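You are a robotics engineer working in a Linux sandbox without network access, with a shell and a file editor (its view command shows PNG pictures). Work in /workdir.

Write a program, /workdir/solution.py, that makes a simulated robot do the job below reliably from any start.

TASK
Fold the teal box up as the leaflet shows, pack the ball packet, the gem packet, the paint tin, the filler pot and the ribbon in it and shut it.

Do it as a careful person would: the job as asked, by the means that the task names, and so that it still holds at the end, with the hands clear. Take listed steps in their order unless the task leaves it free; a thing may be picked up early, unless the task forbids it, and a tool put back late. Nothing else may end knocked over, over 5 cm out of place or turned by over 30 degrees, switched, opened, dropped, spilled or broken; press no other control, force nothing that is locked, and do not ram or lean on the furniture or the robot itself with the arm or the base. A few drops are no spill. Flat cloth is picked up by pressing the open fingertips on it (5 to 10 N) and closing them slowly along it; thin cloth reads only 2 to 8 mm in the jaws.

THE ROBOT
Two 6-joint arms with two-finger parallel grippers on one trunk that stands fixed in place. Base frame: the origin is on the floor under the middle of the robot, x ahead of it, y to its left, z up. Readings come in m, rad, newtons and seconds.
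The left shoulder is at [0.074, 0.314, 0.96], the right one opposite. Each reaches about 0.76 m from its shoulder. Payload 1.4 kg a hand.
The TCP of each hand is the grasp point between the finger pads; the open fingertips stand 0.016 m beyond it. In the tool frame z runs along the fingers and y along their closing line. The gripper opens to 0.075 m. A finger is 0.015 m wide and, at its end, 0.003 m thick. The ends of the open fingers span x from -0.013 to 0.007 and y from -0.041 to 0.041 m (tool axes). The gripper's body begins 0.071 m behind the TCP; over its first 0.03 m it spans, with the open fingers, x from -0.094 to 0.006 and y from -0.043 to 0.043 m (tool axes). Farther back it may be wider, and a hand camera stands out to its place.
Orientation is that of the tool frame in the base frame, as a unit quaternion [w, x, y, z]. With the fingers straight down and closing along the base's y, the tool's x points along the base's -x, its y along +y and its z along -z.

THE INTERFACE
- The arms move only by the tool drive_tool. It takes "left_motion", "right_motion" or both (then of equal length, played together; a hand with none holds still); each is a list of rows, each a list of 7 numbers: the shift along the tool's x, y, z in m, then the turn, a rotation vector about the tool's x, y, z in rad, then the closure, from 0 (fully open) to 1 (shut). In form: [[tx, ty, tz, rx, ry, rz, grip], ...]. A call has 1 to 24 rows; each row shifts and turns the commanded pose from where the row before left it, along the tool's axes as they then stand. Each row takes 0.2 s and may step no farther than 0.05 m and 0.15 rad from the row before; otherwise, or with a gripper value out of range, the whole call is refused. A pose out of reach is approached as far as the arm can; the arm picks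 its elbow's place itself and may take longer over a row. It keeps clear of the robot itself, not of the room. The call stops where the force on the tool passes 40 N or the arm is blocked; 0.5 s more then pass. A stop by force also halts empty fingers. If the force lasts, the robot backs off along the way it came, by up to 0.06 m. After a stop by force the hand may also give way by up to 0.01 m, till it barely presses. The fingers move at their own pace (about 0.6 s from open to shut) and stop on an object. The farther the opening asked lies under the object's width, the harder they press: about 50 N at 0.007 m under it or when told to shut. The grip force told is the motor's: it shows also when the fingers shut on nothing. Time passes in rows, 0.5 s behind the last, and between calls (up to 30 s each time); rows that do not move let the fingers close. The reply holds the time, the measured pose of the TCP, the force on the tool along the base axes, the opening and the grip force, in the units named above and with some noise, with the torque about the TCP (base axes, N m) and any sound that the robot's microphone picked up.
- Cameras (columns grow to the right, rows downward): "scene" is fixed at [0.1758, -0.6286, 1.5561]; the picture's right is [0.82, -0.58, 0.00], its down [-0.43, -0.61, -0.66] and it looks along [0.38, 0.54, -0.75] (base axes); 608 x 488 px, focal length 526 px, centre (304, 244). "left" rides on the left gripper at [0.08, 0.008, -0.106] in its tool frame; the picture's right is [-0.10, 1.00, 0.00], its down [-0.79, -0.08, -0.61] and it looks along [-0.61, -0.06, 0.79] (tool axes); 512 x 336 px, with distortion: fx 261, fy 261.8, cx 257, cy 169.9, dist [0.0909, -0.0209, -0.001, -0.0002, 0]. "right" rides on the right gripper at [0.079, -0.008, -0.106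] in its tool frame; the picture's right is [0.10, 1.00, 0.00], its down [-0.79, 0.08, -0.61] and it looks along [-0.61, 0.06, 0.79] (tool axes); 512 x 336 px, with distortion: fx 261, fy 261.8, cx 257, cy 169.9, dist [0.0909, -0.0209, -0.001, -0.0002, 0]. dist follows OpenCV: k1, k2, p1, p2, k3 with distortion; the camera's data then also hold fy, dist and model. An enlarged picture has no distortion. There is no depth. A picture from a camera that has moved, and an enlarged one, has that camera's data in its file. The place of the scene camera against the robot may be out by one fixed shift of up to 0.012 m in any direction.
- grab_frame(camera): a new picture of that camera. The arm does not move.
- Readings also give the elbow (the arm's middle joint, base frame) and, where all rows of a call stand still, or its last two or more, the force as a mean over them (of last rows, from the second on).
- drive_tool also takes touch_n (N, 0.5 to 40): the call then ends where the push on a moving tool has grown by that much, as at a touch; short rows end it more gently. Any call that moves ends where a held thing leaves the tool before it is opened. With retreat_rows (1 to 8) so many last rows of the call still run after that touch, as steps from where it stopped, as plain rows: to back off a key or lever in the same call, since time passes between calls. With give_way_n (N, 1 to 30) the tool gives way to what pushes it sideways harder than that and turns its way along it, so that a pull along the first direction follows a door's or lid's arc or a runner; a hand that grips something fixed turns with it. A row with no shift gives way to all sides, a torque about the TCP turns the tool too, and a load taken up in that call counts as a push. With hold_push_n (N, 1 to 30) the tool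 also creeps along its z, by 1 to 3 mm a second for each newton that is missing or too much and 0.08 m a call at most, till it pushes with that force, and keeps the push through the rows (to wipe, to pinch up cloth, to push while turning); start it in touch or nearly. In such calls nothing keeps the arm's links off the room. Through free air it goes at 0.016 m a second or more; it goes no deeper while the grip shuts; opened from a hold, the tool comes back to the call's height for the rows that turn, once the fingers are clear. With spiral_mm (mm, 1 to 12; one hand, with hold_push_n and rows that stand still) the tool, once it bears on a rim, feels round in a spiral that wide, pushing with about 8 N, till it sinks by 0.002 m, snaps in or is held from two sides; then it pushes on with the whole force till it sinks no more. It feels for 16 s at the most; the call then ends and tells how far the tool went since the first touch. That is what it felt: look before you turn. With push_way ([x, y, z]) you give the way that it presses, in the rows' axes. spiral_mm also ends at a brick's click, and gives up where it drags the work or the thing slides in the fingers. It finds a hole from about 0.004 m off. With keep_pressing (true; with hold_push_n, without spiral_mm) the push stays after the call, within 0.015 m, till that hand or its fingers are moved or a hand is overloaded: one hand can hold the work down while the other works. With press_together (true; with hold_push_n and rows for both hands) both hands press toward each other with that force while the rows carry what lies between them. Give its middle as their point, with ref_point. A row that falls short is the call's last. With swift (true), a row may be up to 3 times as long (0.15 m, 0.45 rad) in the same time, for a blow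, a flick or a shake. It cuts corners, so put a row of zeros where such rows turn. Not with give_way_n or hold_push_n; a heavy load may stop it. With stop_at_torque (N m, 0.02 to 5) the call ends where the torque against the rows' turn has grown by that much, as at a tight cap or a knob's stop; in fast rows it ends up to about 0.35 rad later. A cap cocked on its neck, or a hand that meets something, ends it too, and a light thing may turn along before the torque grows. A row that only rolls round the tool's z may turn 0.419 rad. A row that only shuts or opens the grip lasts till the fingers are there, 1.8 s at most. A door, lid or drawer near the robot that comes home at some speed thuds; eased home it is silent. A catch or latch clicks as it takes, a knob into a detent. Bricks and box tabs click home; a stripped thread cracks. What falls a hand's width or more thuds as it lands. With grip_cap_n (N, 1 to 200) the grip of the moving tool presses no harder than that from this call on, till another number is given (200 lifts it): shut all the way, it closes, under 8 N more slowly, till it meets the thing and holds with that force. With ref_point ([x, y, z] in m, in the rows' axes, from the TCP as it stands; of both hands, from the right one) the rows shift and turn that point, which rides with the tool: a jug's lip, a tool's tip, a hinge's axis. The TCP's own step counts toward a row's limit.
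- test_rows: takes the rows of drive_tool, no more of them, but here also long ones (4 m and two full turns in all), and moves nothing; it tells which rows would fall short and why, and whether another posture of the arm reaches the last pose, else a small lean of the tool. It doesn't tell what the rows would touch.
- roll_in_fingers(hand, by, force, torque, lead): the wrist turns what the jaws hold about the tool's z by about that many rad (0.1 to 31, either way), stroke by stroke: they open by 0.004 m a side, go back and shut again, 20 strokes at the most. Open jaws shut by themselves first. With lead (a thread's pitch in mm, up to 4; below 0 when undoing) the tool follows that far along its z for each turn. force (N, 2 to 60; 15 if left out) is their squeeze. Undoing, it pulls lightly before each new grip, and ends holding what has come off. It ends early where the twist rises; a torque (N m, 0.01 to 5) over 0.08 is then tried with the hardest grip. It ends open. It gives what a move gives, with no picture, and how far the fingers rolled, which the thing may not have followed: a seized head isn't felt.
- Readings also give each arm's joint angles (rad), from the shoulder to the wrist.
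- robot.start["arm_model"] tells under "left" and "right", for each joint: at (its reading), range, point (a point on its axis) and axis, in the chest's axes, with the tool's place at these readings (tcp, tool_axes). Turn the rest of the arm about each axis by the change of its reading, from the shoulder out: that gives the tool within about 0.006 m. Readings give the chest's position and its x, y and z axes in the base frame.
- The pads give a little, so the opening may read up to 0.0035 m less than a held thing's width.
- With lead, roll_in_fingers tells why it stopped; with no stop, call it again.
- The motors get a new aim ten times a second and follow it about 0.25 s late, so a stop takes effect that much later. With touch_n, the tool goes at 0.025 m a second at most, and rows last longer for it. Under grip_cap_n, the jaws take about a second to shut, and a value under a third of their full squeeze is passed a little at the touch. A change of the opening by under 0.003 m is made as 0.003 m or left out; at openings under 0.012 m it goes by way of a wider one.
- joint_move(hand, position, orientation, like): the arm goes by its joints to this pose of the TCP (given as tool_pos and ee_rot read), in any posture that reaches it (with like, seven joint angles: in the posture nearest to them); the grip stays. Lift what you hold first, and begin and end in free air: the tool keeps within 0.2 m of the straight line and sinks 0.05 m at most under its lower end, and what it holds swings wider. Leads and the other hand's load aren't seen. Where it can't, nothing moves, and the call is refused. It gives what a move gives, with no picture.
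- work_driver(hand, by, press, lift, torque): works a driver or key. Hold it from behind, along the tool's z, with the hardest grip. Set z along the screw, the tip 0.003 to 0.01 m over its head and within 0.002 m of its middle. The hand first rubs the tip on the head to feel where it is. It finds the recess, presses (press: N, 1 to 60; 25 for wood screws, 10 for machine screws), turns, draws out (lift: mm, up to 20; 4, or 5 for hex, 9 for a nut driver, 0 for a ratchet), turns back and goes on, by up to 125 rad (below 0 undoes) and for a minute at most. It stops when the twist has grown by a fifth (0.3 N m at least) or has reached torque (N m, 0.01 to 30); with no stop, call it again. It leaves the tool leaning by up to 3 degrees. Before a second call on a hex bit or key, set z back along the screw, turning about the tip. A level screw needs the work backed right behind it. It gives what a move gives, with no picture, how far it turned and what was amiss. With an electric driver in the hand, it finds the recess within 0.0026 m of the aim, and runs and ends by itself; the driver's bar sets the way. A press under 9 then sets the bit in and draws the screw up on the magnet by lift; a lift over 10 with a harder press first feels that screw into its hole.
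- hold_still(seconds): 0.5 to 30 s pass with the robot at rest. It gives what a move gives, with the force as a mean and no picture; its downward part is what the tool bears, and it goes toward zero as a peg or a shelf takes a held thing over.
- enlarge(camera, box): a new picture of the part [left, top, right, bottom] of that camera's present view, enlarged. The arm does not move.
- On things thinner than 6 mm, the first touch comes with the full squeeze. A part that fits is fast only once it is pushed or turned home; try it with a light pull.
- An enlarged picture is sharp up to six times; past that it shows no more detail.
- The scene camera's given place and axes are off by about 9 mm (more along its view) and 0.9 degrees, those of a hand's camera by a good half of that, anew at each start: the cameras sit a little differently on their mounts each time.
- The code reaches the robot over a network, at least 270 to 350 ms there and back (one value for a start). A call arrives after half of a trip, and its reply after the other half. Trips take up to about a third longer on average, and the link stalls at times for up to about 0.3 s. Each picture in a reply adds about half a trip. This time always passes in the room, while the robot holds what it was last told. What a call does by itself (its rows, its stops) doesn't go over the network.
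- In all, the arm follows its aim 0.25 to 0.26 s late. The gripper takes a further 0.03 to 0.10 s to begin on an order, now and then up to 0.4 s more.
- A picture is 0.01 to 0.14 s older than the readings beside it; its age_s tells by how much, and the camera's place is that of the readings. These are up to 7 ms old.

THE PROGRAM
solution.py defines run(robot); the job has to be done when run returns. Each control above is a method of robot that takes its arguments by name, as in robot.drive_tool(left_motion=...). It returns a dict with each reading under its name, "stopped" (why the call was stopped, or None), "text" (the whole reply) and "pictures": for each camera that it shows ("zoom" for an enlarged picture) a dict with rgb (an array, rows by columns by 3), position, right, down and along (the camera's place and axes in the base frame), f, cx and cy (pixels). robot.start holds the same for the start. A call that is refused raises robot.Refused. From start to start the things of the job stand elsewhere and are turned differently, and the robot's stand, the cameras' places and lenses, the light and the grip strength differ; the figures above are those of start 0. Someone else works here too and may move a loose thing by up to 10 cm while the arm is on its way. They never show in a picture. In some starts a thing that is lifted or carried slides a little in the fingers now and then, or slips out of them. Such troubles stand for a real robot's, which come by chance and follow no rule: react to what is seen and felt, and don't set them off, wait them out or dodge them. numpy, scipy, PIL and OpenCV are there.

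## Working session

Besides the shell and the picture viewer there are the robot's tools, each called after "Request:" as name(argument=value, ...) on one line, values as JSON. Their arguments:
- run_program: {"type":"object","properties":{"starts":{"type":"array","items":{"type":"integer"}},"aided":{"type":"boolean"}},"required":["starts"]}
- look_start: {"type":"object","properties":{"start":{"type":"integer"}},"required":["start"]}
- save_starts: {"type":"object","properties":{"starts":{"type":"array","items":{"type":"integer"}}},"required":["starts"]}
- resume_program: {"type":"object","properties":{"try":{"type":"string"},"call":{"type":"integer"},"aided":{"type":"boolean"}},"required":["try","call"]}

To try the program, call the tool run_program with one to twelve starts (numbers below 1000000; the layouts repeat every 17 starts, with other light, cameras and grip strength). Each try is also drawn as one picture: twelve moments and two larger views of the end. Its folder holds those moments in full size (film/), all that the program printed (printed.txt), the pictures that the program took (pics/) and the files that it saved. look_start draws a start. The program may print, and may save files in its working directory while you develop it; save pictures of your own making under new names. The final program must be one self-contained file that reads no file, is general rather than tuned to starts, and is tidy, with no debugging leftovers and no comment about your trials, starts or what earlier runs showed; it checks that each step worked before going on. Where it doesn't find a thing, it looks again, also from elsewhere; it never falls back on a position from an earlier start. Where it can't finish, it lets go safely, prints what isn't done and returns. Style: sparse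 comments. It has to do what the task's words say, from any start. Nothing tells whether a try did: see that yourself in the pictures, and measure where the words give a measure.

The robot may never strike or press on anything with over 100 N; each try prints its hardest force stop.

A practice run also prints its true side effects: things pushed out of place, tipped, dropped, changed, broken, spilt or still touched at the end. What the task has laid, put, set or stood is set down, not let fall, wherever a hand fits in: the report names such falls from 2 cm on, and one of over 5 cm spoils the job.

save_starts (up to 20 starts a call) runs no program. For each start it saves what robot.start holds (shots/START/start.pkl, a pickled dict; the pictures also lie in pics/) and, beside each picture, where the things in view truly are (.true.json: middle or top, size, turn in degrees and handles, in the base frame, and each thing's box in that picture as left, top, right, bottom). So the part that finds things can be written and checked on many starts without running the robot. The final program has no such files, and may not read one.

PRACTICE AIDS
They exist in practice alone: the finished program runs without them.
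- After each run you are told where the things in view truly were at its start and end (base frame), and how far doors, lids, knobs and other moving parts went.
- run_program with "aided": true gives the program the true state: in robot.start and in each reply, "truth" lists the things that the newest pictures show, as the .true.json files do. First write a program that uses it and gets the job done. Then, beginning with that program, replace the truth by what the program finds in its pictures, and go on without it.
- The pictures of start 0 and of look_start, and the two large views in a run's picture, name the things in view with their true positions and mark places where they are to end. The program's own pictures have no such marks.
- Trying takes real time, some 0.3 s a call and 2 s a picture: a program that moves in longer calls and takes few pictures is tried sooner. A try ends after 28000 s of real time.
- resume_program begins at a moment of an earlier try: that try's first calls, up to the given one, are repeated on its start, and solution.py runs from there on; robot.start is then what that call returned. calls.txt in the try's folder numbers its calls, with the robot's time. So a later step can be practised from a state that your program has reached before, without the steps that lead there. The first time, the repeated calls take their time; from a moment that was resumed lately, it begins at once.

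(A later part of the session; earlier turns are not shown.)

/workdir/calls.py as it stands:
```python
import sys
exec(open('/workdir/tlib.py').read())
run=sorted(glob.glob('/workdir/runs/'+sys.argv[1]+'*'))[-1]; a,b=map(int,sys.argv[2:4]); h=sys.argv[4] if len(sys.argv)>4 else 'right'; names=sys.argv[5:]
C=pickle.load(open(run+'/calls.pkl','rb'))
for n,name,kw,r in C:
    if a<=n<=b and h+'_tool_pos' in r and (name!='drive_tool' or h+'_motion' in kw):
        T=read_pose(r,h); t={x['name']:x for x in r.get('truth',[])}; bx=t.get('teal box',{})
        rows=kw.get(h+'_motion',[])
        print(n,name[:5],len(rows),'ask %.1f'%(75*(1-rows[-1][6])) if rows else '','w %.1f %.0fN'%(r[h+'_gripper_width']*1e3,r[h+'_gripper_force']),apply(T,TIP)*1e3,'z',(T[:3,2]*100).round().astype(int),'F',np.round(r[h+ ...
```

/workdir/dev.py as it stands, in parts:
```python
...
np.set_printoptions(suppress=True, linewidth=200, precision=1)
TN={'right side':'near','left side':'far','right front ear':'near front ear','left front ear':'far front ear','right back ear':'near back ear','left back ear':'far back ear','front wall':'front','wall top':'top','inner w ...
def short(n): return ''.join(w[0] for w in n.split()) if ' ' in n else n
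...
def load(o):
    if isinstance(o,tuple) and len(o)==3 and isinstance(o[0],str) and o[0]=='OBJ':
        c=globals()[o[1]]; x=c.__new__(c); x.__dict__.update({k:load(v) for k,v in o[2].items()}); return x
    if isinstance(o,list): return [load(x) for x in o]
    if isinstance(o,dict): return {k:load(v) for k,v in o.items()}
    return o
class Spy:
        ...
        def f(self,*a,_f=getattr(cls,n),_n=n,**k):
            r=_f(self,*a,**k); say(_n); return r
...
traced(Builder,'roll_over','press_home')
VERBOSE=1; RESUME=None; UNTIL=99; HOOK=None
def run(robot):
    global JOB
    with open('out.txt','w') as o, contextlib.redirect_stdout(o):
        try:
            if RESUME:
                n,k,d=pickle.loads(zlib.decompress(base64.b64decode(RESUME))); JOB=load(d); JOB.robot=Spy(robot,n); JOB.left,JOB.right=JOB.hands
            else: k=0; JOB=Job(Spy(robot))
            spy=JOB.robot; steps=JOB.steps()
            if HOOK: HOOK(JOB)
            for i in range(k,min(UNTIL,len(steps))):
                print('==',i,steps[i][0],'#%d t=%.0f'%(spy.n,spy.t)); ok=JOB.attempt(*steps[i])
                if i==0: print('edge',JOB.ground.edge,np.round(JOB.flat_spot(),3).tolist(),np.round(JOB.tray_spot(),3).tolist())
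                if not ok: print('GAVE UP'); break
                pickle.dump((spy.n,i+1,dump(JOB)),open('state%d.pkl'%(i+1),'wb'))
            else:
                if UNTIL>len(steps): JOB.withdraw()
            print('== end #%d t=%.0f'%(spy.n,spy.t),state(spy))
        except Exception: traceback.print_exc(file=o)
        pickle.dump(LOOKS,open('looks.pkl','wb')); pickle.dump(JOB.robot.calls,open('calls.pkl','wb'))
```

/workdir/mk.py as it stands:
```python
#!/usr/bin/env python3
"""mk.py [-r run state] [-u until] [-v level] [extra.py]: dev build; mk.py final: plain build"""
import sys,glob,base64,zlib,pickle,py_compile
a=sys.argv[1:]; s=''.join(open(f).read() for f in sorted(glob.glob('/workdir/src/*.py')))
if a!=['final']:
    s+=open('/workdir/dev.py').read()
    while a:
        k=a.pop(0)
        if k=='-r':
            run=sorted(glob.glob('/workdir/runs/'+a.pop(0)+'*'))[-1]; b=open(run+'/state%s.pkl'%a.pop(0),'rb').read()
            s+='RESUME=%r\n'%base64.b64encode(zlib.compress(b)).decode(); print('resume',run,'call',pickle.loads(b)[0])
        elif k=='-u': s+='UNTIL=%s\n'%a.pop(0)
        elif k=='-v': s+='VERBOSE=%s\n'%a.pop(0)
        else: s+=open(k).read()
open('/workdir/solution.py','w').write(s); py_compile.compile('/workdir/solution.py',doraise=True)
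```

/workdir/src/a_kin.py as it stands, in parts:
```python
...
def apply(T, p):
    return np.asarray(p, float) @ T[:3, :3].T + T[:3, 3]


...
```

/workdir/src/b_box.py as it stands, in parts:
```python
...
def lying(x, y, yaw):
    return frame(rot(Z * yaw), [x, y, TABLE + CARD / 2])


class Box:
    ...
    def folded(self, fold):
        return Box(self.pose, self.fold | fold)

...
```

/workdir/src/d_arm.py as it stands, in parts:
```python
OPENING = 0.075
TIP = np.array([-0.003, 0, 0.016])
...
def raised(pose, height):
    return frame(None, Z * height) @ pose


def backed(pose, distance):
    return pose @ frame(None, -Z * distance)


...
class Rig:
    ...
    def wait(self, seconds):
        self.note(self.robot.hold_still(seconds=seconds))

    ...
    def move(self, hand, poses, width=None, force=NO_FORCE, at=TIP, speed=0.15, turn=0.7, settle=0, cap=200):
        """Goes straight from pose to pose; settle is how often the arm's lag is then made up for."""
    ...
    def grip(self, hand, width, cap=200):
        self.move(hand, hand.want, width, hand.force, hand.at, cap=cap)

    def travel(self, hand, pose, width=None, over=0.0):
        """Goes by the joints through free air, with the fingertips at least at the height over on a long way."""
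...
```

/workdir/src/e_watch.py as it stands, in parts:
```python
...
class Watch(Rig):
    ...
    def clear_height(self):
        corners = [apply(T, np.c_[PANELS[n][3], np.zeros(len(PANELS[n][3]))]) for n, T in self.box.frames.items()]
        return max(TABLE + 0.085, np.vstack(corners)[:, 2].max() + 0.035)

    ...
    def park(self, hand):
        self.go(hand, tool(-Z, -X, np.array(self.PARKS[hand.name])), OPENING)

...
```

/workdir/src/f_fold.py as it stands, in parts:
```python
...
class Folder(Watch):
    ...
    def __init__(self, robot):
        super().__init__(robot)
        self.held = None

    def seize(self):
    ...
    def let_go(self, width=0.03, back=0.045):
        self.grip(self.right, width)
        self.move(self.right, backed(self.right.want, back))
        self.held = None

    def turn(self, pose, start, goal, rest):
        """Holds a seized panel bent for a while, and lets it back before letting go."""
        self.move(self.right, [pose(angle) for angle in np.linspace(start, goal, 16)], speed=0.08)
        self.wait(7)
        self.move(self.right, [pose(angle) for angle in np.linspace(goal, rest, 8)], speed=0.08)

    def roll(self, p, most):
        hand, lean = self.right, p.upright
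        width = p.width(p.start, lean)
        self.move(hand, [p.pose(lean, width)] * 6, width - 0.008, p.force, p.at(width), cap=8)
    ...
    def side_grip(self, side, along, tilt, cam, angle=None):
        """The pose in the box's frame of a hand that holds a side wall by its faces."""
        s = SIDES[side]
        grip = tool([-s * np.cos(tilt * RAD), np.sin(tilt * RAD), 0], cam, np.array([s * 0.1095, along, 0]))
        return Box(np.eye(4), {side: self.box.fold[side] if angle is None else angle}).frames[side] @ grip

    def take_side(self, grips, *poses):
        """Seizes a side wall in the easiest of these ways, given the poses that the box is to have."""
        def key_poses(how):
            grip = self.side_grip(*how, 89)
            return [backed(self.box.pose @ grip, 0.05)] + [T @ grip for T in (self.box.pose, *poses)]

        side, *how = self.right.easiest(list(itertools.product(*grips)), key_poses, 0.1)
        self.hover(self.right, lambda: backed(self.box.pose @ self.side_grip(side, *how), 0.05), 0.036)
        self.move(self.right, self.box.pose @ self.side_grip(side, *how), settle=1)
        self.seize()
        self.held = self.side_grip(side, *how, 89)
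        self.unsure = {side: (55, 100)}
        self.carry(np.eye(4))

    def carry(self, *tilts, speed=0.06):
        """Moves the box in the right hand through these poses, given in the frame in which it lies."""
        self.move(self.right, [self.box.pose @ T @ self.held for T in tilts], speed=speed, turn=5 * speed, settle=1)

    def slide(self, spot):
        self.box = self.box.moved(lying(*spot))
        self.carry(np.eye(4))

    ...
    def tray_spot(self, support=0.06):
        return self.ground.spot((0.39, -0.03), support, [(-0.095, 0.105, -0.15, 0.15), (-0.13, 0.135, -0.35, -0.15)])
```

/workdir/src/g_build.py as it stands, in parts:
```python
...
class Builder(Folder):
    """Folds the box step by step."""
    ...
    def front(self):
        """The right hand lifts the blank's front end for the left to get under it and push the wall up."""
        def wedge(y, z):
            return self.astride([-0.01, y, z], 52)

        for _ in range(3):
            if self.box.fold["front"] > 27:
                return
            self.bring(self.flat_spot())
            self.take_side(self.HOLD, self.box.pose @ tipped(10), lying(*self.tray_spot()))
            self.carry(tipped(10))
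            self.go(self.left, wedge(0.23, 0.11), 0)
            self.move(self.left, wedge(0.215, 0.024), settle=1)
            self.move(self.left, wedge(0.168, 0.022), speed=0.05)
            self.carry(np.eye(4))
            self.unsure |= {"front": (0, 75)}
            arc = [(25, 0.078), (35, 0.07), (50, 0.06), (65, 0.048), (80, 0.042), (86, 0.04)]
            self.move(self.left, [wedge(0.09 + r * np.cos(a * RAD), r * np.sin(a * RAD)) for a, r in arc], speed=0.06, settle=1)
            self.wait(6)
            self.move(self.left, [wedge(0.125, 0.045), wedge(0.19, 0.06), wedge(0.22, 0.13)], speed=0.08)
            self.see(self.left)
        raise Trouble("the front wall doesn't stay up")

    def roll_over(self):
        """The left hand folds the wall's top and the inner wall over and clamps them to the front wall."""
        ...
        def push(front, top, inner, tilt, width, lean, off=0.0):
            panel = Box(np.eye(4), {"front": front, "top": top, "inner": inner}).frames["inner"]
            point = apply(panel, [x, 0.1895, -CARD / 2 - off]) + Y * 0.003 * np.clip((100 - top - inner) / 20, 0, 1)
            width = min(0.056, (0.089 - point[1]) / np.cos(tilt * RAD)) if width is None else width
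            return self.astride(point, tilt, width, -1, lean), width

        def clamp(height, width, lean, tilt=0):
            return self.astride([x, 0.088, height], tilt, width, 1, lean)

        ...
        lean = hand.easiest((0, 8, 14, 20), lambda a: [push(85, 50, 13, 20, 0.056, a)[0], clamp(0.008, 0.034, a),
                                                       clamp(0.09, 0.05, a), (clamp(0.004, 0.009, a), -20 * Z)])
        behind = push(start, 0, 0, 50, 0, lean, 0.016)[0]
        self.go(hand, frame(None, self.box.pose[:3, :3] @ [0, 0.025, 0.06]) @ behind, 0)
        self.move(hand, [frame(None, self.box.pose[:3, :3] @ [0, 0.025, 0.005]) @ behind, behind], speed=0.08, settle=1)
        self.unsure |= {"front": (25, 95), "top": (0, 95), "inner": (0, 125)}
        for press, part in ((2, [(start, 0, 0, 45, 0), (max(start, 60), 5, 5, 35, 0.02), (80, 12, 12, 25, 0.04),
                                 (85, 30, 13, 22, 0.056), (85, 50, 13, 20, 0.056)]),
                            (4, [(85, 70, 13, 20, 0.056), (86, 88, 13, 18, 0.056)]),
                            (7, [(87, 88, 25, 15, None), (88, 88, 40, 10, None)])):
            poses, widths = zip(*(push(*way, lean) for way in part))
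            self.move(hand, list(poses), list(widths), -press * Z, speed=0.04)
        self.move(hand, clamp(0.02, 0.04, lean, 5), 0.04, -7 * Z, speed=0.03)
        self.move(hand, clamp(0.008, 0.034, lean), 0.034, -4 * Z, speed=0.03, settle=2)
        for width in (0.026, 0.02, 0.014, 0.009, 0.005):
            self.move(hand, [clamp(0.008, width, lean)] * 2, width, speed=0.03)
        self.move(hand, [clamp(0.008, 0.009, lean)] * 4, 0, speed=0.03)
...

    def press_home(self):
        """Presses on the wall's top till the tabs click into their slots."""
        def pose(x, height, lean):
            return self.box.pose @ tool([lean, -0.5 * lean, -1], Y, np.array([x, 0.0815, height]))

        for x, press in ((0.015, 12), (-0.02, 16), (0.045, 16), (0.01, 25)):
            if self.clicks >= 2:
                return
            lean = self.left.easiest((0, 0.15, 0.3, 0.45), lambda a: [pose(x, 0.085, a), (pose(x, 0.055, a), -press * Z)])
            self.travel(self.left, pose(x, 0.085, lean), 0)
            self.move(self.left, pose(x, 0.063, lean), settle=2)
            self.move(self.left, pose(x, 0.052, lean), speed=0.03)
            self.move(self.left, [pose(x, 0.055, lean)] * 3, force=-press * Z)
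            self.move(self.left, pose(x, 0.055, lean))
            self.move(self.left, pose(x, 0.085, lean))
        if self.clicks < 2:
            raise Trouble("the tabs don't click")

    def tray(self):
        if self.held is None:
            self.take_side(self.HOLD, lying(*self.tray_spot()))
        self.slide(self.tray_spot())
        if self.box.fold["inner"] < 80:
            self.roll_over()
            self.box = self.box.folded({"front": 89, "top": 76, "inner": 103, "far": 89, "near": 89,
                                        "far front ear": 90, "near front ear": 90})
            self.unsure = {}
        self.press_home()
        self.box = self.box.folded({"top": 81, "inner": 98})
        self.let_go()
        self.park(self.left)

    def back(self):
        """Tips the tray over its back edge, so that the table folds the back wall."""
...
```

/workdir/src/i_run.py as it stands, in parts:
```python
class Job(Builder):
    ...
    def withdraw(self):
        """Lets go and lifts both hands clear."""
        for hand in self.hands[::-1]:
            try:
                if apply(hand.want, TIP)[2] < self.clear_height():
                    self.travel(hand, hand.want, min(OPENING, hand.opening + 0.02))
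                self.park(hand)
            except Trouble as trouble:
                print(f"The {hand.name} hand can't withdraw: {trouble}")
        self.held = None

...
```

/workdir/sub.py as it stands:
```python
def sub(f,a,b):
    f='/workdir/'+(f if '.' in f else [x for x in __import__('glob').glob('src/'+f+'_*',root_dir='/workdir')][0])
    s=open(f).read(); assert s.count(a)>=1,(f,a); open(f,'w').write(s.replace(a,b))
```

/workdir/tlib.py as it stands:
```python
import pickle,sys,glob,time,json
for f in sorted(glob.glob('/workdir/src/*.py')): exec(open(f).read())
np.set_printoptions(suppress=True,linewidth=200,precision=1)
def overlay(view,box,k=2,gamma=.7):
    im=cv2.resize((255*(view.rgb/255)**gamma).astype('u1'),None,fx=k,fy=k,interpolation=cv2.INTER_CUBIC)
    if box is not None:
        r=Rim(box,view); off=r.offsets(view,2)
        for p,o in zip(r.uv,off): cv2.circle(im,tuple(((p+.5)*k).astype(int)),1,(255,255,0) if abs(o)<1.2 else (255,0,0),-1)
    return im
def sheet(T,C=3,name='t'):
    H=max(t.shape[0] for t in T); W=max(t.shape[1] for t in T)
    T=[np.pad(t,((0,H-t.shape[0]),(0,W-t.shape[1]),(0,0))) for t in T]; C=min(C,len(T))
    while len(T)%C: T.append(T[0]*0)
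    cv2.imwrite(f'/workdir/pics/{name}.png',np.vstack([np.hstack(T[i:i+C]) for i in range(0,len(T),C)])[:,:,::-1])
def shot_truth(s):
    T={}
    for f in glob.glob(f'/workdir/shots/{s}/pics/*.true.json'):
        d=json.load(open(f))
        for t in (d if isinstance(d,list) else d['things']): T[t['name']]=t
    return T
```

```bash
cd /workdir; cat runs/040*/out.txt | cut -c1-260 | tail -30; cat runs/041*/out.txt | cut -c1-260 | tail -12
```

```text
  (85, 50, 13, 20, 0.056) #4 left err [ 2.3 12.5 -0.4] w 55.4 0.1 [-4.8, 6.2, 3.3] [0.391, -0.091, 0.742] -173.0 0 {'top': 36.3, 'inner': 13.3, 'near': 89.4, 'front': 90.6, 'near front ear': 92.3, 'far front ear': 97.9, 'far': 76.6}
  (86, 88, 13, 18, 0.056) #5 left err [ 1.8  8.9 -5.7] w 55.7 0.1 [-2.1, 4.1, 6.6] [0.391, -0.091, 0.742] -173.0 0 {'top': 82.8, 'inner': 12.4, 'front': 91.0, 'near': 89.4, 'near front ear': 105.3, 'far front ear': 111.8, 'far': 90.1}
  (88, 88, 40, 10) #6 left err [  1.4  -0.6 -17.1] w 44.0 0.1 [0.0, 1.8, 13.0] [0.391, -0.092, 0.742] -173.0 0 {'top': 76.8, 'inner': 26.3, 'front': 91.1, 'near': 89.8, 'near front ear': 104.5, 'far front ear': 111.0, 'far': 91.5}
  z20 #7 left err [  1.5  -1.5 -21.6] w 40.0 0.6 [-4.2, 5.5, 14.8] [0.39, -0.092, 0.742] -173.0 0 {'top': 75.7, 'inner': 29.2, 'front': 90.9, 'near': 89.9, 'near front ear': 104.0, 'far front ear': 110.4, 'far': 91.5}
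  z8 #10 left err [-0.5  0.4  7. ] w 34.2 1.1 [2.4, -1.3, 8.8] [0.391, -0.092, 0.742] -173.0 0 {'inner': 62.2, 'front': 88.4, 'top': 89.1, 'near front ear': 89.5, 'near': 89.6, 'far front ear': 89.5, 'far': 89.1}
  ! stopped in row 2 (left hand): the held thing left the tool; the commanded pose is now the measured one
  w26 #11 left err [0. 0. 0.] w 25.8 0.6 [-1.1, -0.5, 0.7] [0.391, -0.093, 0.742] -173.0 0 {'inner': 87.7, 'front': 88.6, 'top': 75.7, 'near front ear': 89.5, 'near': 89.7, 'far front ear': 89.5, 'far': 88.2}
  w20 #12 left err [-1.2  0.8  5.5] w 20.2 1.4 [2.9, -2.8, -0.6] [0.391, -0.093, 0.742] -173.0 0 {'inner': 91.2, 'front': 88.9, 'top': 77.0, 'near front ear': 89.5, 'near': 89.8, 'far front ear': 89.6, 'far': 88.3}
  w14 #13 left err [-0.8  1.6  5.3] w 14.0 0.4 [1.3, -2.0, 0.2] [0.391, -0.093, 0.742] -173.0 0 {'front': 89.7, 'inner': 106.7, 'top': 69.8, 'near front ear': 89.6, 'near': 89.8, 'far front ear': 89.7, 'far': 88.2}
  ! stopped in row 2 (left hand): the held thing left the tool; the commanded pose is now the measured one
  w9 #14 left err [0. 0. 0.] w 10.1 2.2 [-1.8, 0.5, 0.7] [0.391, -0.093, 0.742] -173.0 0 {'front': 89.8, 'inner': 106.0, 'top': 73.1, 'near front ear': 89.6, 'near': 89.8, 'far front ear': 89.6, 'far': 88.5}
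  w5 #15 left err [-0.3 -0.6  4.4] w 8.7 37.1 [1.6, -3.3, -0.6] [0.39, -0.093, 0.742] -173.0 0 {'front': 89.9, 'inner': 106.8, 'top': 73.5, 'near front ear': 89.6, 'near': 89.9, 'far front ear': 89.6, 'far': 88.5}
  push #16 left err [ 0.4 -1.4  0.2] w 8.7 36.5 [0.9, -0.4, 18.5] [0.39, -0.093, 0.742] -173.0 0 {'front': 90.0, 'inner': 106.5, 'top': 73.8, 'near front ear': 89.6, 'near': 89.8, 'far front ear': 89.6, 'far': 88.5}
  clamp #17 left err [0.1 1.  4.9] w 8.7 36.4 [1.5, -1.7, -0.7] [0.39, -0.093, 0.742] -173.0 0 {'front': 89.9, 'inner': 106.5, 'top': 73.7, 'near front ear': 89.6, 'near': 89.9, 'far front ear': 89.6, 'far': 88.5}
  open #18 left err [1.5 1.  3.4] w 52.6 0.1 [2.1, -1.0, -1.0] [0.39, -0.093, 0.742] -173.0 0 {'front': 89.7, 'inner': 105.3, 'top': 73.6, 'near front ear': 89.6, 'near': 89.8, 'far front ear': 89.6, 'far': 88.5}
  up #19 left err [1.1 1.4 3.5] w 52.6 0.0 [-1.8, 0.7, -1.8] [0.39, -0.093, 0.742] -173.0 0 {'near': 89.8, 'top': 73.6, 'inner': 105.3, 'front': 89.7, 'near front ear': 89.6, 'far front ear': 89.6, 'far': 88.5}
  on #6 left err [ 0.1 -1.5 -2.5] w 0.0 39.5 [0.7, -0.1, 1.7] [0.39, -0.093, 0.742] -173.0 0 {'top': 74.4, 'inner': 104.5, 'near': 89.8, 'front': 89.7, 'near front ear': 89.6, 'far front ear': 89.6, 'far': 88.5}
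  f5 #7 left err [-0.1 -1.5  0.6] w 0.0 39.1 [-1.1, 1.3, 3.8] [0.39, -0.093, 0.742] -173.0 0 {'top': 77.9, 'inner': 101.1, 'front': 89.6, 'near': 89.8, 'near front ear': 89.6, 'far front ear': 89.6, 'far': 88.6}
  ! heard: click, click
  f10 #8 left err [-1.5 -2.5 17. ] w 0.0 39.3 [1.2, -2.0, 3.3] [0.39, -0.092, 0.742] -172.0 0 {'top': 81.1, 'inner': 98.0, 'front': 89.5, 'near': 89.7, 'near front ear': 89.6, 'far front ear': 89.6, 'far': 88.7}
  f20 #9 left err [-0.5 -3.6 37.4] w 0.0 39.3 [-0.5, -3.9, 7.1] [0.388, -0.087, 0.742] -171.0 0 {'inner': 98.0, 'front': 89.5, 'top': 81.1, 'near front ear': 89.6, 'near': 89.6, 'far front ear': 89.7, 'far': 88.7}
  f30 #10 left err [-0.  -4.1 43.8] w 0.0 39.0 [-0.5, -5.3, 6.7] [0.388, -0.085, 0.742] -171.0 0 {'inner': 98.0, 'front': 89.5, 'top': 81.1, 'near front ear': 89.6, 'near': 89.5, 'far front ear': 89.7, 'far': 88.7}
  up #12 left err [ 0.9 -1.2  9. ] w 0.0 39.0 [-2.1, 0.7, -2.2] [0.388, -0.086, 0.742] -171.0 0 {'near': 89.5, 'top': 81.1, 'inner': 98.0, 'front': 89.5, 'near front ear': 89.6, 'far front ear': 89.7, 'far': 88.7}
  end #18 right err [-0.7  0.2 -1. ] w 30.2 0.2 [-6.0, -3.0, -0.2] [0.388, -0.086, 0.742] -172.0 0 {'far': 88.7, 'near': 89.5, 'top': 81.1, 'inner': 98.0, 'front': 89.5, 'far front ear': 89.7, 'near front ear': 89.6}
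```

```bash
cd /workdir; python3 calls.py 058_start5 284 302 left "front wall" "wall top" "inner wall" "right front ear" "left front ear" | sed "s/right front ear/nfe/;s/left front ear/ffe/;s/ wall//g;s/wall //g" | cut -c1-220; echo;  python3 calls.py 058_start12 305 326 left "front wall" "wall top" "inner wall" "right front ear" "left front ear" | sed "s/right front ear/nfe/;s/left front ear/ffe/;s/ wall//g;s/wall //g" | cut -c1-220; echo;  python3 calls.py 058_start3 372 393 left "front wall" "wall top" "inner wall" "right front ear" "left front ear" | sed "s/right front ear/nfe/;s/left front ear/ffe/;s/ wall//g;s/wall //g" | cut -c1-220
```

```text
284 drive 21 ask 56.0 w 55.7 0N [364.   52.8 811.9] z [ -5 -31 -95] F [-3  4  3] [0.377, -0.043, 0.742]  {'inner': 13.3, 'top': 27.5, 'front': 90.5, 'nfe': 90.1, 'ffe': 95.4}
285 drive 6 ask 56.0 w 55.7 0N [363.9  39.  782.5] z [ -5 -28 -96] F [-3  5  7] [0.377, -0.043, 0.742]  {'top': 83.3, 'inner': 12.9, 'front': 90.6, 'nfe': 90.6, 'ffe': 108.3}
286 drive 3 ask 43.7 w 43.8 0N [364.2  33.3 782.7] z [ -6 -19 -98] F [-3  5 14] [0.377, -0.043, 0.742]  {'top': 87.1, 'inner': 14.3, 'front': 90.5, 'nfe': 90.6, 'ffe': 106.8}
287 drive 1 ask 40.0 w 39.7 0N [364.5  31.7 784.2] z [ -6 -11 -99] F [-4  4 17] [0.377, -0.043, 0.742]  {'top': 86.5, 'inner': 16.1, 'front': 90.6, 'nfe': 90.6, 'ffe': 106.2}
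288 drive 3 ask 34.0 w 34.6 5N [364.7  32.2 782.7] z [  -5   -2 -100] F [-5  6 19] [0.377, -0.043, 0.742]  {'top': 75.3, 'inner': 38.5, 'front': 90.5, 'nfe': 90.7, 'ffe': 103.8}
289 drive 1 ask 34.0 w 33.6 0N [364.4  34.5 742.3] z [  -4    2 -100] F [0 0 5] [0.376, -0.042, 0.742]  {'inner': 59.0, 'front': 88.6, 'nfe': 89.5, 'top': 93.4, 'ffe': 89.5}
290 drive 1 ask 34.0 w 33.6 0N [364.8  34.6 742.6] z [  -4    2 -100] F [-2  1  6] [0.376, -0.042, 0.742]  {'inner': 59.0, 'front': 88.6, 'nfe': 89.5, 'top': 93.4, 'ffe': 89.5}
291 drive 3 ask 26.0 w 26.2 3N [365.3  37.9 743.3] z [  -4    3 -100] F [ 1 -2  2] [0.376, -0.043, 0.742]  {'inner': 67.4, 'front': 88.9, 'nfe': 89.8, 'top': 93.6, 'ffe': 89.5}
292 drive 2 ask 20.0 w 20.2 0N [365.2  45.9 743.8] z [  -3    4 -100] F [ 1 -1  0] [0.376, -0.043, 0.742]  {'front': 89.8, 'inner': 108.2, 'nfe': 89.6, 'top': 69.7, 'ffe': 89.8}
293 drive 1 ask 20.0 w 20.2 0N [365.1  45.6 743.4] z [  -3    5 -100] F [0 1 1] [0.376, -0.043, 0.742]  {'front': 89.8, 'inner': 108.2, 'nfe': 89.6, 'top': 69.7, 'ffe': 89.8}
294 drive 2 ask 14.0 w 14.1 0N [366.3  45.8 743.4] z [  -2    4 -100] F [ 2 -1  2] [0.376, -0.043, 0.742]  {'front': 89.8, 'inner': 108.1, 'nfe': 89.6, 'top': 69.7, 'ffe': 89.8}
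295 drive 2 ask 9.0 w 9.3 5N [366.5  46.4 743.3] z [  -3    4 -100] F [ 1 -1  2] [0.376, -0.043, 0.742]  {'front': 90.0, 'inner': 109.2, 'nfe': 89.6, 'top': 70.8, 'ffe': 89.8}
296 drive 2 ask 5.0 w 8.6 35N [366.2  46.5 743.6] z [  -2    4 -100] F [ 4 -5 -1] [0.376, -0.043, 0.742]  {'front': 90.0, 'inner': 109.5, 'nfe': 89.6, 'top': 70.7, 'ffe': 89.6}
297 drive 4 ask 0.0 w 8.6 35N [366.2  46.7 743.3] z [  -2    4 -100] F [0 0 1] [0.376, -0.043, 0.742]  {'front': 90.0, 'inner': 109.5, 'nfe': 89.6, 'top': 70.7, 'ffe': 89.6}
298 drive 1 ask 30.0 w 29.4 0N [366.   51.  743.9] z [  -3    5 -100] F [ 0 -2  2] [0.376, -0.043, 0.741]  {'front': 89.8, 'inner': 108.8, 'nfe': 89.6, 'top': 69.5, 'ffe': 89.6}
299 drive 3 ask 30.0 w 29.4 0N [367.3  41.6 814.8] z [  -4    6 -100] F [-2  3 -2] [0.377, -0.041, 0.743] 1 {'inner': 61.1, 'top': 49.4, 'nfe': 86.5, 'front': 51.7, 'ffe': 83.0}
300 joint 0  w 29.4 0N [367.7  41.7 814.9] z [  -4    6 -100] F [ 4 -2  0] [0.377, -0.041, 0.743] 1 {'inner': 61.1, 'top': 49.4, 'nfe': 86.5, 'front': 51.6, 'ffe': 82.9}
301 drive 22 ask 0.0 w 0.0 46N [395.9  46.  820.8] z [ 25 -11 -96] F [ 2 -1  0] [0.377, -0.041, 0.742] 1 {'inner': 61.1, 'top': 49.4, 'front': 51.4, 'ffe': 82.7, 'nfe': 86.5}
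302 drive 1 ask 0.0 w 0.0 45N [396.7  44.7 804.4] z [ 26 -12 -96] F [0 1 1] [0.377, -0.041, 0.742] 1 {'inner': 61.1, 'top': 49.4, 'front': 51.3, 'ffe': 82.7, 'nfe': 86.5}

306 drive 23 ask 0.0 w 0.0 39N [394.7 192.1 835.7] z [  3 -77 -64] F [-1  0  0] [0.408, -0.021, 0.742]  {'inner': 1.3, 'top': 2.1, 'nfe': 80.9, 'front': 24.0, 'ffe': 80.8}
307 drive 6 ask 0.0 w 0.0 39N [394.7 166.1 775.2] z [  3 -77 -64] F [1 1 0] [0.408, -0.021, 0.742]  {'inner': 1.3, 'top': 2.1, 'front': 24.0, 'nfe': 80.9, 'ffe': 80.8}
308 drive 1 ask 0.0 w 0.0 40N [394.1 164.8 775. ] z [  2 -78 -63] F [-5 -1  2] [0.408, -0.021, 0.742]  {'inner': 1.3, 'top': 2.1, 'front': 24.0, 'nfe': 80.9, 'ffe': 80.8}
309 drive 22 ask 56.0 w 55.6 0N [392.6  59.7 814.6] z [  1 -36 -93] F [-2  3  4] [0.407, -0.022, 0.742]  {'inner': 13.1, 'top': 33.2, 'front': 90.5, 'nfe': 90.1, 'ffe': 95.4}
310 drive 6 ask 56.0 w 55.6 0N [392.3  50.9 792.1] z [  0 -32 -95] F [-3  6  7] [0.407, -0.022, 0.742]  {'top': 20.8, 'inner': 71.0, 'front': 90.6, 'nfe': 91.2, 'ffe': 93.0}
311 drive 3 ask 43.7 w 43.7 0N [392.3  45.7 787.6] z [ -1 -22 -98] F [-2  6 16] [0.407, -0.022, 0.742]  {'top': 19.6, 'inner': 84.4, 'front': 90.8, 'nfe': 98.4, 'ffe': 92.6}
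312 drive 1 ask 40.0 w 39.7 0N [392.4  42.7 782.7] z [  0 -13 -99] F [-2  4 15] [0.407, -0.022, 0.742]  {'top': 22.3, 'inner': 92.4, 'front': 90.8, 'nfe': 97.4, 'ffe': 92.3}
313 drive 3 ask 34.0 w 35.1 7N [392.8  41.  776.8] z [   0   -5 -100] F [-3  5 15] [0.407, -0.022, 0.742]  {'inner': 102.2, 'top': 23.0, 'front': 90.5, 'nfe': 90.0, 'ffe': 91.4}
314 drive 1 ask 34.0 w 34.3 3N [393.1  41.9 771.7] z [   1   -4 -100] F [-1  2 18] [0.407, -0.022, 0.742]  {'inner': 104.7, 'top': 27.8, 'front': 90.5, 'nfe': 90.0, 'ffe': 91.5}
315 drive 1 ask 34.0 w 34.6 4N [393.3  41.9 764.1] z [   1   -3 -100] F [ 3  0 16] [0.407, -0.022, 0.742]  {'inner': 108.1, 'top': 32.6, 'front': 90.5, 'nfe': 90.0, 'ffe': 91.4}
316 drive 3 ask 26.0 w 27.0 9N [393.3  46.1 757. ] z [   2   -2 -100] F [1 0 8] [0.407, -0.022, 0.742]  {'inner': 114.2, 'front': 89.4, 'top': 40.5, 'nfe': 89.6, 'ffe': 89.5}
317 drive 2 ask 20.0 w 21.3 1N [394.4  50.7 746.9] z [   3   -1 -100] F [ 1 -2  0] [0.407, -0.021, 0.742]  {'front': 90.2, 'inner': 121.3, 'top': 43.3, 'nfe': 89.7, 'ffe': 89.7}
318 drive 1 ask 20.0 w 20.5 2N [394.6  50.8 742.8] z [   3   -1 -100] F [-2  1  5] [0.407, -0.021, 0.742]  {'front': 90.4, 'inner': 122.5, 'top': 43.0, 'nfe': 89.9, 'ffe': 89.9}
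319 drive 2 ask 14.0 w 13.8 2N [393.5  53.4 744.2] z [   2    0 -100] F [0 0 0] [0.406, -0.022, 0.742]  {'front': 90.4, 'inner': 120.5, 'top': 53.4, 'nfe': 89.9, 'ffe': 89.9}
320 drive 1 ask 14.0 w 14.0 2N [393.9  52.9 742.6] z [   3    0 -100] F [1 0 8] [0.406, -0.022, 0.742]  {'front': 90.4, 'inner': 120.5, 'top': 53.3, 'nfe': 89.9, 'ffe': 89.9}
321 drive 2 ask 9.0 w 8.6 44N [395.   56.  743.1] z [   3    0 -100] F [ 6 -3  4] [0.406, -0.022, 0.742]  {'front': 90.5, 'inner': 122.1, 'top': 57.2, 'nfe': 89.9, 'ffe': 90.0}
322 drive 2 ask 5.0 w 8.4 42N [394.3  55.6 742.8] z [   3    0 -100] F [ 4 -2  6] [0.406, -0.022, 0.742]  {'front': 90.5, 'inner': 121.7, 'top': 57.7, 'nfe': 89.9, 'ffe': 90.0}
323 drive 4 ask 0.0 w 8.4 42N [393.8  55.1 742.7] z [   3    0 -100] F [1 0 5] [0.406, -0.022, 0.742]  {'front': 90.5, 'inner': 121.6, 'top': 57.8, 'nfe': 89.9, 'ffe': 90.0}
324 drive 1 ask 30.0 w 30.5 0N [393.4  54.  743.7] z [   3   -1 -100] F [ 0 -1  0] [0.406, -0.022, 0.742]  {'front': 89.6, 'inner': 115.0, 'top': 49.3, 'nfe': 89.6, 'ffe': 89.6}
325 drive 3 ask 30.0 w 30.2 1N [392.7  54.5 800.4] z [   1    4 -100] F [ 1  1 -2] [0.409, -0.013, 0.749] 3 {'top': 36.2, 'inner': 87.0, 'front': 85.5, 'nfe': 89.2, 'ffe': 89.0}
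326 joint 0  w 30.2 1N [393.5  55.1 799.6] z [   1    4 -100] F [-2  2  0] [0.409, -0.014, 0.748] 3 {'top': 36.2, 'inner': 85.4, 'front': 85.0, 'nfe': 89.1, 'ffe': 88.9}

372 drive 6 ask 0.0 w 0.0 32N [358.9  16.2 784.5] z [ 19 -75 -63] F [-3  3  3] [0.364, -0.178, 0.743] 1 {'inner': 1.4, 'top': 6.0, 'front': 32.6, 'nfe': 84.5, 'ffe': 80.6}
373 drive 1 ask 0.0 w 0.0 32N [360.4  14.1 784.6] z [ 19 -75 -63] F [-2  1 -1] [0.364, -0.178, 0.743] 1 {'inner': 1.4, 'top': 6.0, 'front': 32.6, 'nfe': 84.5, 'ffe': 80.6}
374 drive 20 ask 56.0 w 55.6 0N [360.  -71.5 809.6] z [ 17 -27 -95] F [-4  5  5] [0.364, -0.18, 0.743] 1 {'top': 25.8, 'inner': 12.0, 'front': 90.6, 'nfe': 90.2, 'ffe': 94.2}
375 drive 6 ask 56.0 w 55.8 0N [362.9 -88.5 792.6] z [ 17 -27 -95] F [-1  5  8] [0.364, -0.18, 0.743] 1 {'top': 22.5, 'inner': 68.9, 'front': 90.7, 'nfe': 93.5, 'ffe': 93.5}
376 drive 3 ask 43.7 w 43.7 0N [ 365.8 -103.2  784.5] z [ 19 -18 -97] F [-5  8 13] [0.364, -0.18, 0.743] 1 {'inner': 87.9, 'top': 18.3, 'front': 90.5, 'nfe': 91.1, 'ffe': 91.9}
377 drive 1 ask 40.0 w 40.5 4N [ 366.1 -102.2  780.5] z [ 19  -9 -98] F [-2  6 11] [0.364, -0.18, 0.743] 1 {'inner': 97.1, 'top': 19.4, 'front': 90.5, 'nfe': 90.0, 'ffe': 91.5}
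378 drive 3 ask 34.0 w 33.8 6N [367.9 -99.9 771.8] z [ 20   0 -98] F [0 0 0] [0.364, -0.181, 0.743] 1 {'inner': 110.4, 'top': 27.0, 'front': 90.0, 'nfe': 89.6, 'ffe': 90.5}
379 drive 1 ask 34.0 w 33.3 4N [368.1 -99.6 771.9] z [ 20   0 -98] F [0 1 1] [0.364, -0.181, 0.743] 1 {'inner': 111.0, 'top': 27.2, 'front': 89.9, 'nfe': 89.6, 'ffe': 90.4}
380 drive 1 ask 34.0 w 33.2 2N [367.1 -99.3 765.8] z [ 20   0 -98] F [1 0 7] [0.364, -0.181, 0.743] 1 {'inner': 113.7, 'top': 28.8, 'front': 90.2, 'nfe': 89.7, 'ffe': 90.6}
381 drive 1 ask 34.0 w 33.3 3N [364.8 -98.  744.3] z [ 20   2 -98] F [-4  4  7] [0.363, -0.18, 0.743] 1 {'front': 89.6, 'inner': 117.6, 'top': 30.4, 'nfe': 89.6, 'ffe': 89.5}
382 drive 1 ask 34.0 w 33.2 2N [365.4 -97.4 744. ] z [ 19   2 -98] F [-5  6  6] [0.363, -0.18, 0.743] 1 {'front': 89.6, 'inner': 117.6, 'top': 30.3, 'nfe': 89.6, 'ffe': 89.6}
383 drive 3 ask 26.0 w 24.7 6N [364.5 -94.8 745.1] z [ 19   1 -98] F [0 0 2] [0.362, -0.18, 0.742]  {'front': 90.4, 'inner': 124.9, 'top': 34.2, 'nfe': 89.9, 'ffe': 89.8}
384 drive 2 ask 20.0 w 20.6 1N [365.1 -92.  745.9] z [ 19   1 -98] F [ 4 -3  1] [0.362, -0.179, 0.742]  {'front': 90.3, 'inner': 121.8, 'top': 43.3, 'nfe': 89.8, 'ffe': 89.8}
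385 drive 1 ask 20.0 w 19.9 2N [364.6 -91.3 745.1] z [ 18   1 -98] F [-6  6  0] [0.362, -0.179, 0.742]  {'front': 90.4, 'inner': 122.3, 'top': 43.5, 'nfe': 89.9, 'ffe': 89.9}
386 drive 2 ask 14.0 w 13.4 6N [364.4 -89.  744.8] z [ 19   1 -98] F [ 3 -2  2] [0.362, -0.18, 0.742]  {'front': 90.5, 'inner': 122.8, 'top': 50.9, 'nfe': 90.0, 'ffe': 89.9}
387 drive 2 ask 9.0 w 8.3 60N [364.9 -86.7 744.8] z [ 19   1 -98] F [ 0 -1 -1] [0.362, -0.18, 0.742] 1 {'front': 90.6, 'inner': 122.7, 'top': 56.6, 'nfe': 89.9, 'ffe': 90.0}
388 drive 1 ask 9.0 w 8.3 60N [364.5 -85.8 744.2] z [ 19   1 -98] F [-4  4  1] [0.362, -0.18, 0.742] 1 {'front': 90.5, 'inner': 122.3, 'top': 57.0, 'nfe': 89.9, 'ffe': 90.0}
389 drive 2 ask 5.0 w 8.3 37N [364.8 -85.6 744.5] z [ 19   1 -98] F [ 2 -3  1] [0.362, -0.18, 0.742] 1 {'front': 90.5, 'inner': 121.7, 'top': 57.6, 'nfe': 89.9, 'ffe': 90.0}
390 drive 4 ask 0.0 w 8.3 60N [364.4 -85.8 744.4] z [ 19   1 -98] F [0 1 2] [0.362, -0.18, 0.742] 1 {'front': 90.5, 'inner': 121.5, 'top': 57.9, 'nfe': 89.9, 'ffe': 90.0}
391 drive 1 ask 30.0 w 30.4 0N [364.3 -87.2 744.9] z [ 19   0 -98] F [ 0 -1  1] [0.361, -0.18, 0.742]  {'front': 89.6, 'inner': 115.8, 'top': 48.9, 'nfe': 89.6, 'ffe': 89.6}
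392 drive 3 ask 30.0 w 30.3 0N [360.7 -87.4 813.8] z [ 15   4 -99] F [-4  6 -1] [0.363, -0.177, 0.743] 1 {'inner': 74.1, 'top': 31.4, 'front': 55.1, 'nfe': 87.0, 'ffe': 82.0}
393 joint 0  w 30.3 0N [362.  -88.1 816.2] z [ 16   4 -99] F [-2  4  1] [0.363, -0.177, 0.743] 1 {'inner': 72.1, 'top': 31.3, 'front': 51.9, 'nfe': 86.7, 'ffe': 80.7}
```

```bash
cd /workdir
python3 calls.py 058_start12 274 283 left "front wall" "wall top" "inner wall" | cut -c1-200
python3 - <<'E'
exec(open('/workdir/sub.py').read())
sub('f','''        self.move(self.right, backed(self.right.want, back))
        self.held = None
''','''        self.move(self.right, backed(self.right.want, back))
        self.drop_hold()

    def drop_hold(self):
        if self.held and not self.locked:
            self.unsure = {self.held[0]: (55, 100)} | self.unsure
        self.held = None

    @property
    def locked(self):
        return self.clicks >= 2
''')
sub('f','''        self.held = self.side_grip(side, *how, 89)
        self.unsure = {side: (55, 100)}
''','''        self.box = self.box.folded({side: 89})
        self.held = side, self.side_grip(side, *how)
''')
sub('f','T @ self.held for','T @ self.held[1] for')
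sub('i','        self.held = None\n','        self.drop_hold()\n')
sub('i','''        for hand in self.hands[::-1]:
            try:
                if apply(hand.want, TIP)[2] < self.clear_height():
                    self.travel(hand, hand.want, min(OPENING, hand.opening + 0.02))
                self.park(hand)
            except Trouble as trouble:
                print(f"The {hand.name} hand can't withdraw: {trouble}")
''','''        waiting = list(self.hands)
        for hand in self.hands * 3:
            if hand in waiting:
                try:
                    if apply(hand.want, TIP)[2] < self.clear_height():
                        self.travel(hand, hand.want, min(OPENING, hand.opening + 0.02))
                    self.park(hand)
                    waiting.remove(hand)
                except Trouble as trouble:
                    print(f"The {hand.name} hand can't withdraw: {trouble}")
''')
sub('g','if self.box.fold["front"] > 27:','if self.box.fold["front"] > 20:')
sub('g','''        self.slide(self.tray_spot())
        if self.box.fold["inner"]''','''        self.park(self.left)
        self.slide(self.tray_spot())
        if self.box.fold["inner"]''')
s=open('/workdir/src/g_build.py').read()
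a=s.index('''                            (4, [(85, 70, 13'''); b=s.index('    def press_home')
s=s[:a]+'''                            (4, [(85, 70, 13, 20, 0.056), (86, 88, 13, 22, 0.056)])):
            poses, widths = zip(*(push(*way, lean) for way in part))
            self.move(hand, list(poses), list(widths), -press * Z, speed=0.04)
        for width in (0.05, 0.042, 0.034, 0.026):
            self.move(hand, [clamp(0.027, width, lean, 25)] * 2, width, -7 * Z, speed=0.03)
        self.move(hand, [clamp(0.027, 0.02, lean, 25)] * 6, 0, -7 * Z, cap=15)
        self.move(hand, clamp(0.027, 0.02, lean, 25), 0, -25 * Z, cap=15)
        self.wait(4)
        for tilt in (18, 12, 6, 0):
            self.move(hand, [clamp(0.02, 0.0086 + 0.0005 * tilt, lean, tilt)] * 2, 0, -25 * Z, speed=0.03, cap=15)
        self.move(hand, [clamp(0.008, 0.0086, lean)] * 2, 0, -28 * Z, speed=0.03, cap=15)
        self.move(hand, clamp(0.008, 0.0086, lean), 0, cap=15)
        self.grip(hand, 0.04)
        self.move(hand, raised(hand.want, 0.08))

'''+s[b:]
open('/workdir/src/g_build.py','w').write(s)
E
cat > /tmp/h1.py <<'E'
def HOOK(J):
    if J.held is not None and not isinstance(J.held,tuple): J.held=('near',J.held); J.box=J.box.folded({'near':89})
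def _tray(self):
    if self.held is None:
        self.take_side(self.HOLD, lying(*self.tray_spot()))
    self.park(self.left)
    self.slide(self.tray_spot())
    self.roll_over()
Builder.tray=_tray
Job.attempt=lambda s,n,f:(f(),True)[1]
E
./mk.py -r 058_start12 5 -u 6 /tmp/h1.py
```

```text
274 drive 3 ask 0.0 w 0.0 46N [399.1  52.4 769.1] z [  3 -80 -60] F [0 0 1] [0.412, -0.167, 0.758] 10 {'inner wall': 0.3, 'wall top': -0.0, 'front wall': 0.0}
275 drive 1 ask 0.0 w 0.0 46N [397.3  52.2 764.3] z [  3 -80 -60] F [-5  1  2] [0.412, -0.167, 0.758] 10 {'inner wall': 0.3, 'wall top': -0.0, 'front wall': 0.0}
276 drive 5 ask 0.0 w 0.0 46N [396.9   4.3 763.5] z [  2 -80 -60] F [-5  3  3] [0.412, -0.167, 0.758] 10 {'inner wall': 0.3, 'wall top': -0.0, 'front wall': 0.0}
279 drive 11 ask 0.0 w 0.0 46N [398.9 -62.1 773.9] z [  3 -79 -62] F [0 4 1] [0.412, -0.17, 0.742]  {'wall top': 5.0, 'front wall': 50.9, 'inner wall': 3.7}
280 drive 1 ask 0.0 w 0.0 46N [398.7 -65.9 776.4] z [  3 -79 -61] F [-1  5 -1] [0.412, -0.17, 0.742]  {'wall top': 2.2, 'front wall': 55.7, 'inner wall': 1.4}
281 hold_ 0  w 0.0 46N [398.6 -66.3 776.4] z [  3 -79 -61] F [-1  5 -1] [0.412, -0.17, 0.742]  {'wall top': 2.2, 'front wall': 56.3, 'inner wall': 1.4}
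282 drive 13 ask 0.0 w 0.0 46N [398.6  48.4 871.8] z [  3 -81 -59] F [ 1 -1 -1] [0.411, -0.167, 0.742]  {'inner wall': 1.4, 'wall top': 2.2, 'front wall': 29.6}
resume /workdir/runs/058_start12 call 286
```

```bash
cd /workdir; python3 - <<'E'
exec(open('/workdir/sub.py').read())
sub('mk.py','''run=sorted(glob.glob('/workdir/runs/'+a.pop(0)+'*'))[-1]; b=open(run+'/state%s.pkl'%a.pop(0),'rb').read()
            s+='RESUME=%r\\n'%base64.b64encode(zlib.compress(b)).decode(); print('resume',run,'call',pickle.loads(b)[0])''','''pre=a.pop(0); st=a.pop(0)
            for run in sorted(glob.glob('/workdir/runs/'+pre+'*')):
                if not glob.glob(run+'/state%s.pkl'%st): continue
                b=open(run+'/state%s.pkl'%st,'rb').read()
                s+='RESUME.append(%r)\\n'%base64.b64encode(zlib.compress(b)).decode(); print('resume',run,'call',pickle.loads(b)[0])''')
sub('dev.py','RESUME=None','RESUME=[]')
sub('dev.py','''n,k,d=pickle.loads(zlib.decompress(base64.b64decode(RESUME))); JOB=load(d);''','''C=[pickle.loads(zlib.decompress(base64.b64decode(r))) for r in RESUME]; C=[(n,k,load(d)) for n,k,d in C]
                n,k,JOB=min(C,key=lambda c:sum(np.linalg.norm(h.read[:3,3]-robot.start[h.name+'_tool_pos']) for h in c[2].hands));''')
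E
./mk.py -r 058 5 -u 6 /tmp/h1.py
```

```text
resume /workdir/runs/058_start12 call 286
resume /workdir/runs/058_start3 call 352
resume /workdir/runs/058_start5 call 262
```

Request:
resume_program(try="058_start12", call=286, aided=true)

```text
start 12: the program ran to its end; ended at 695 s after 24 calls; force stops 0; side effects: kit box right side is still touched; picture: runs/059_start12/film.png
truly, at the start (base frame, m): teal box middle [0.503, -0.131, 0.741], turned 169.0 degrees; ball packet middle [0.491, 0.269, 0.758], turned 65.0 degrees; teal box inside top [0.503, -0.133, 0.743], turned 169.0 degrees; gem packet middle [0.58, 0.272, 0.757], turned 65.0 degrees; paint tin middle [0.623, 0.165, 0.758], turned 65.0 degrees; filler pot middle [0.656, 0.237, 0.758], turned 65.0 degrees; ribbon middle [0.547, 0.199, 0.757], turned 65.0 degrees; teal box right front ear middle [0.417, -0.001, 0.741], turned to -0.0 degrees (shut 90.0, open 0.0); teal box right side middle [0.397, -0.111, 0.741], turned to -0.0 degrees (shut 90.0, open 0.0); teal box right back ear middle [0.376, -0.222, 0.741], turned to 0.0 degrees (shut 90.0, open 0.0); teal box front wall middle [0.524, -0.02, 0.741], turned to -0.0 degrees (shut 90.0, open 0.0); teal box wall top middle [0.529, 0.01, 0.741], turned to -0.0 degrees (shut 90.0, open 0.0); teal box inner wall middle [0.535, 0.039, 0.741], turned to -0.0 degrees (shut 90.0, open 0.0); teal box back wall middle [0.482, -0.243, 0.741], turned to -0.0 degrees (shut 90.0, open 0.0); teal box right lid wing middle [0.366, -0.334, 0.741], turned to 0.0 degrees (shut 90.0, open 0.0); teal box left front ear middle [0.63, -0.04, 0.741], turned to -0.0 degrees (shut 90.0, open 0.0)
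truly, at the end (base frame, m): teal box middle [0.42, 0.005, 0.776], turned -178.0 degrees; teal box inside top [0.42, 0.003, 0.777], turned -178.0 degrees; gem packet middle [0.58, 0.272, 0.757], turned 65.0 degrees; paint tin middle [0.623, 0.165, 0.758], turned 65.0 degrees; filler pot middle [0.656, 0.237, 0.758], turned 65.0 degrees; ribbon middle [0.547, 0.199, 0.757], turned 65.0 degrees; teal box inner wall middle [0.412, 0.068, 0.823], turned to 102.2 degrees (shut 90.0, open 0.0); teal box front wall middle [0.413, 0.09, 0.811], turned to 86.4 degrees (shut 90.0, open 0.0); teal box wall top middle [0.41, 0.087, 0.84], turned to 34.7 degrees (shut 90.0, open 0.0); teal box right front ear middle [0.363, 0.084, 0.803], turned to 89.5 degrees (shut 90.0, open 0.0); teal box right side middle [0.337, 0.0, 0.792], turned to 91.9 degrees (shut 90.0, open 0.0); teal box right back ear middle [0.369, -0.083, 0.786], turned to 87.8 degrees (shut 90.0, open 0.0); teal box left front ear middle [0.466, 0.087, 0.819], turned to 89.2 degrees (shut 90.0, open 0.0); teal box back wall middle [0.424, -0.107, 0.765], turned to 1.1 degrees (shut 90.0, open 0.0); teal box left side middle [0.499, 0.005, 0.812], turned to 87.4 degrees (shut 90.0, open 0.0); teal box left back ear middle [0.473, -0.08, 0.801], turned to 87.3 degrees (shut 90.0, open 0.0)
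truly, parts that move: teal box right front ear turns from 90 (shut) to 0 (open) degrees: -0 at the start, -4 to 136.5 on the way, 89.5 at the end; teal box right side turns from 90 (shut) to 0 (open) degrees: -0 at the start, -0 to 136.5 on the way, 91.9 at the end; teal box right back ear turns from 90 (shut) to 0 (open) degrees: 0 at the start, -4 to 148.6 on the way, 87.8 at the end; teal box front wall turns from 90 (shut) to 0 (open) degrees: -0 at the start, -3.3 to 90.7 on the way, 86.4 at the end; teal box wall top turns from 90 (shut) to 0 (open) degrees: -0 at the start, -0.1 to 51.3 on the way, 34.7 at the end; teal box inner wall turns from 90 (shut) to 0 (open) degrees: -0 at the start, -0 to 122.7 on the way, 102.2 at the end; teal box back wall turns from 90 (shut) to 0 (open) degrees: -0 at the start, -0.8 to 9.3 on the way, 1.1 at the end; teal box right lid wing turns from 90 (shut) to 0 (open) degrees: 0 at the start, 0 to 0.1 on the way, 0.1 at the end
```

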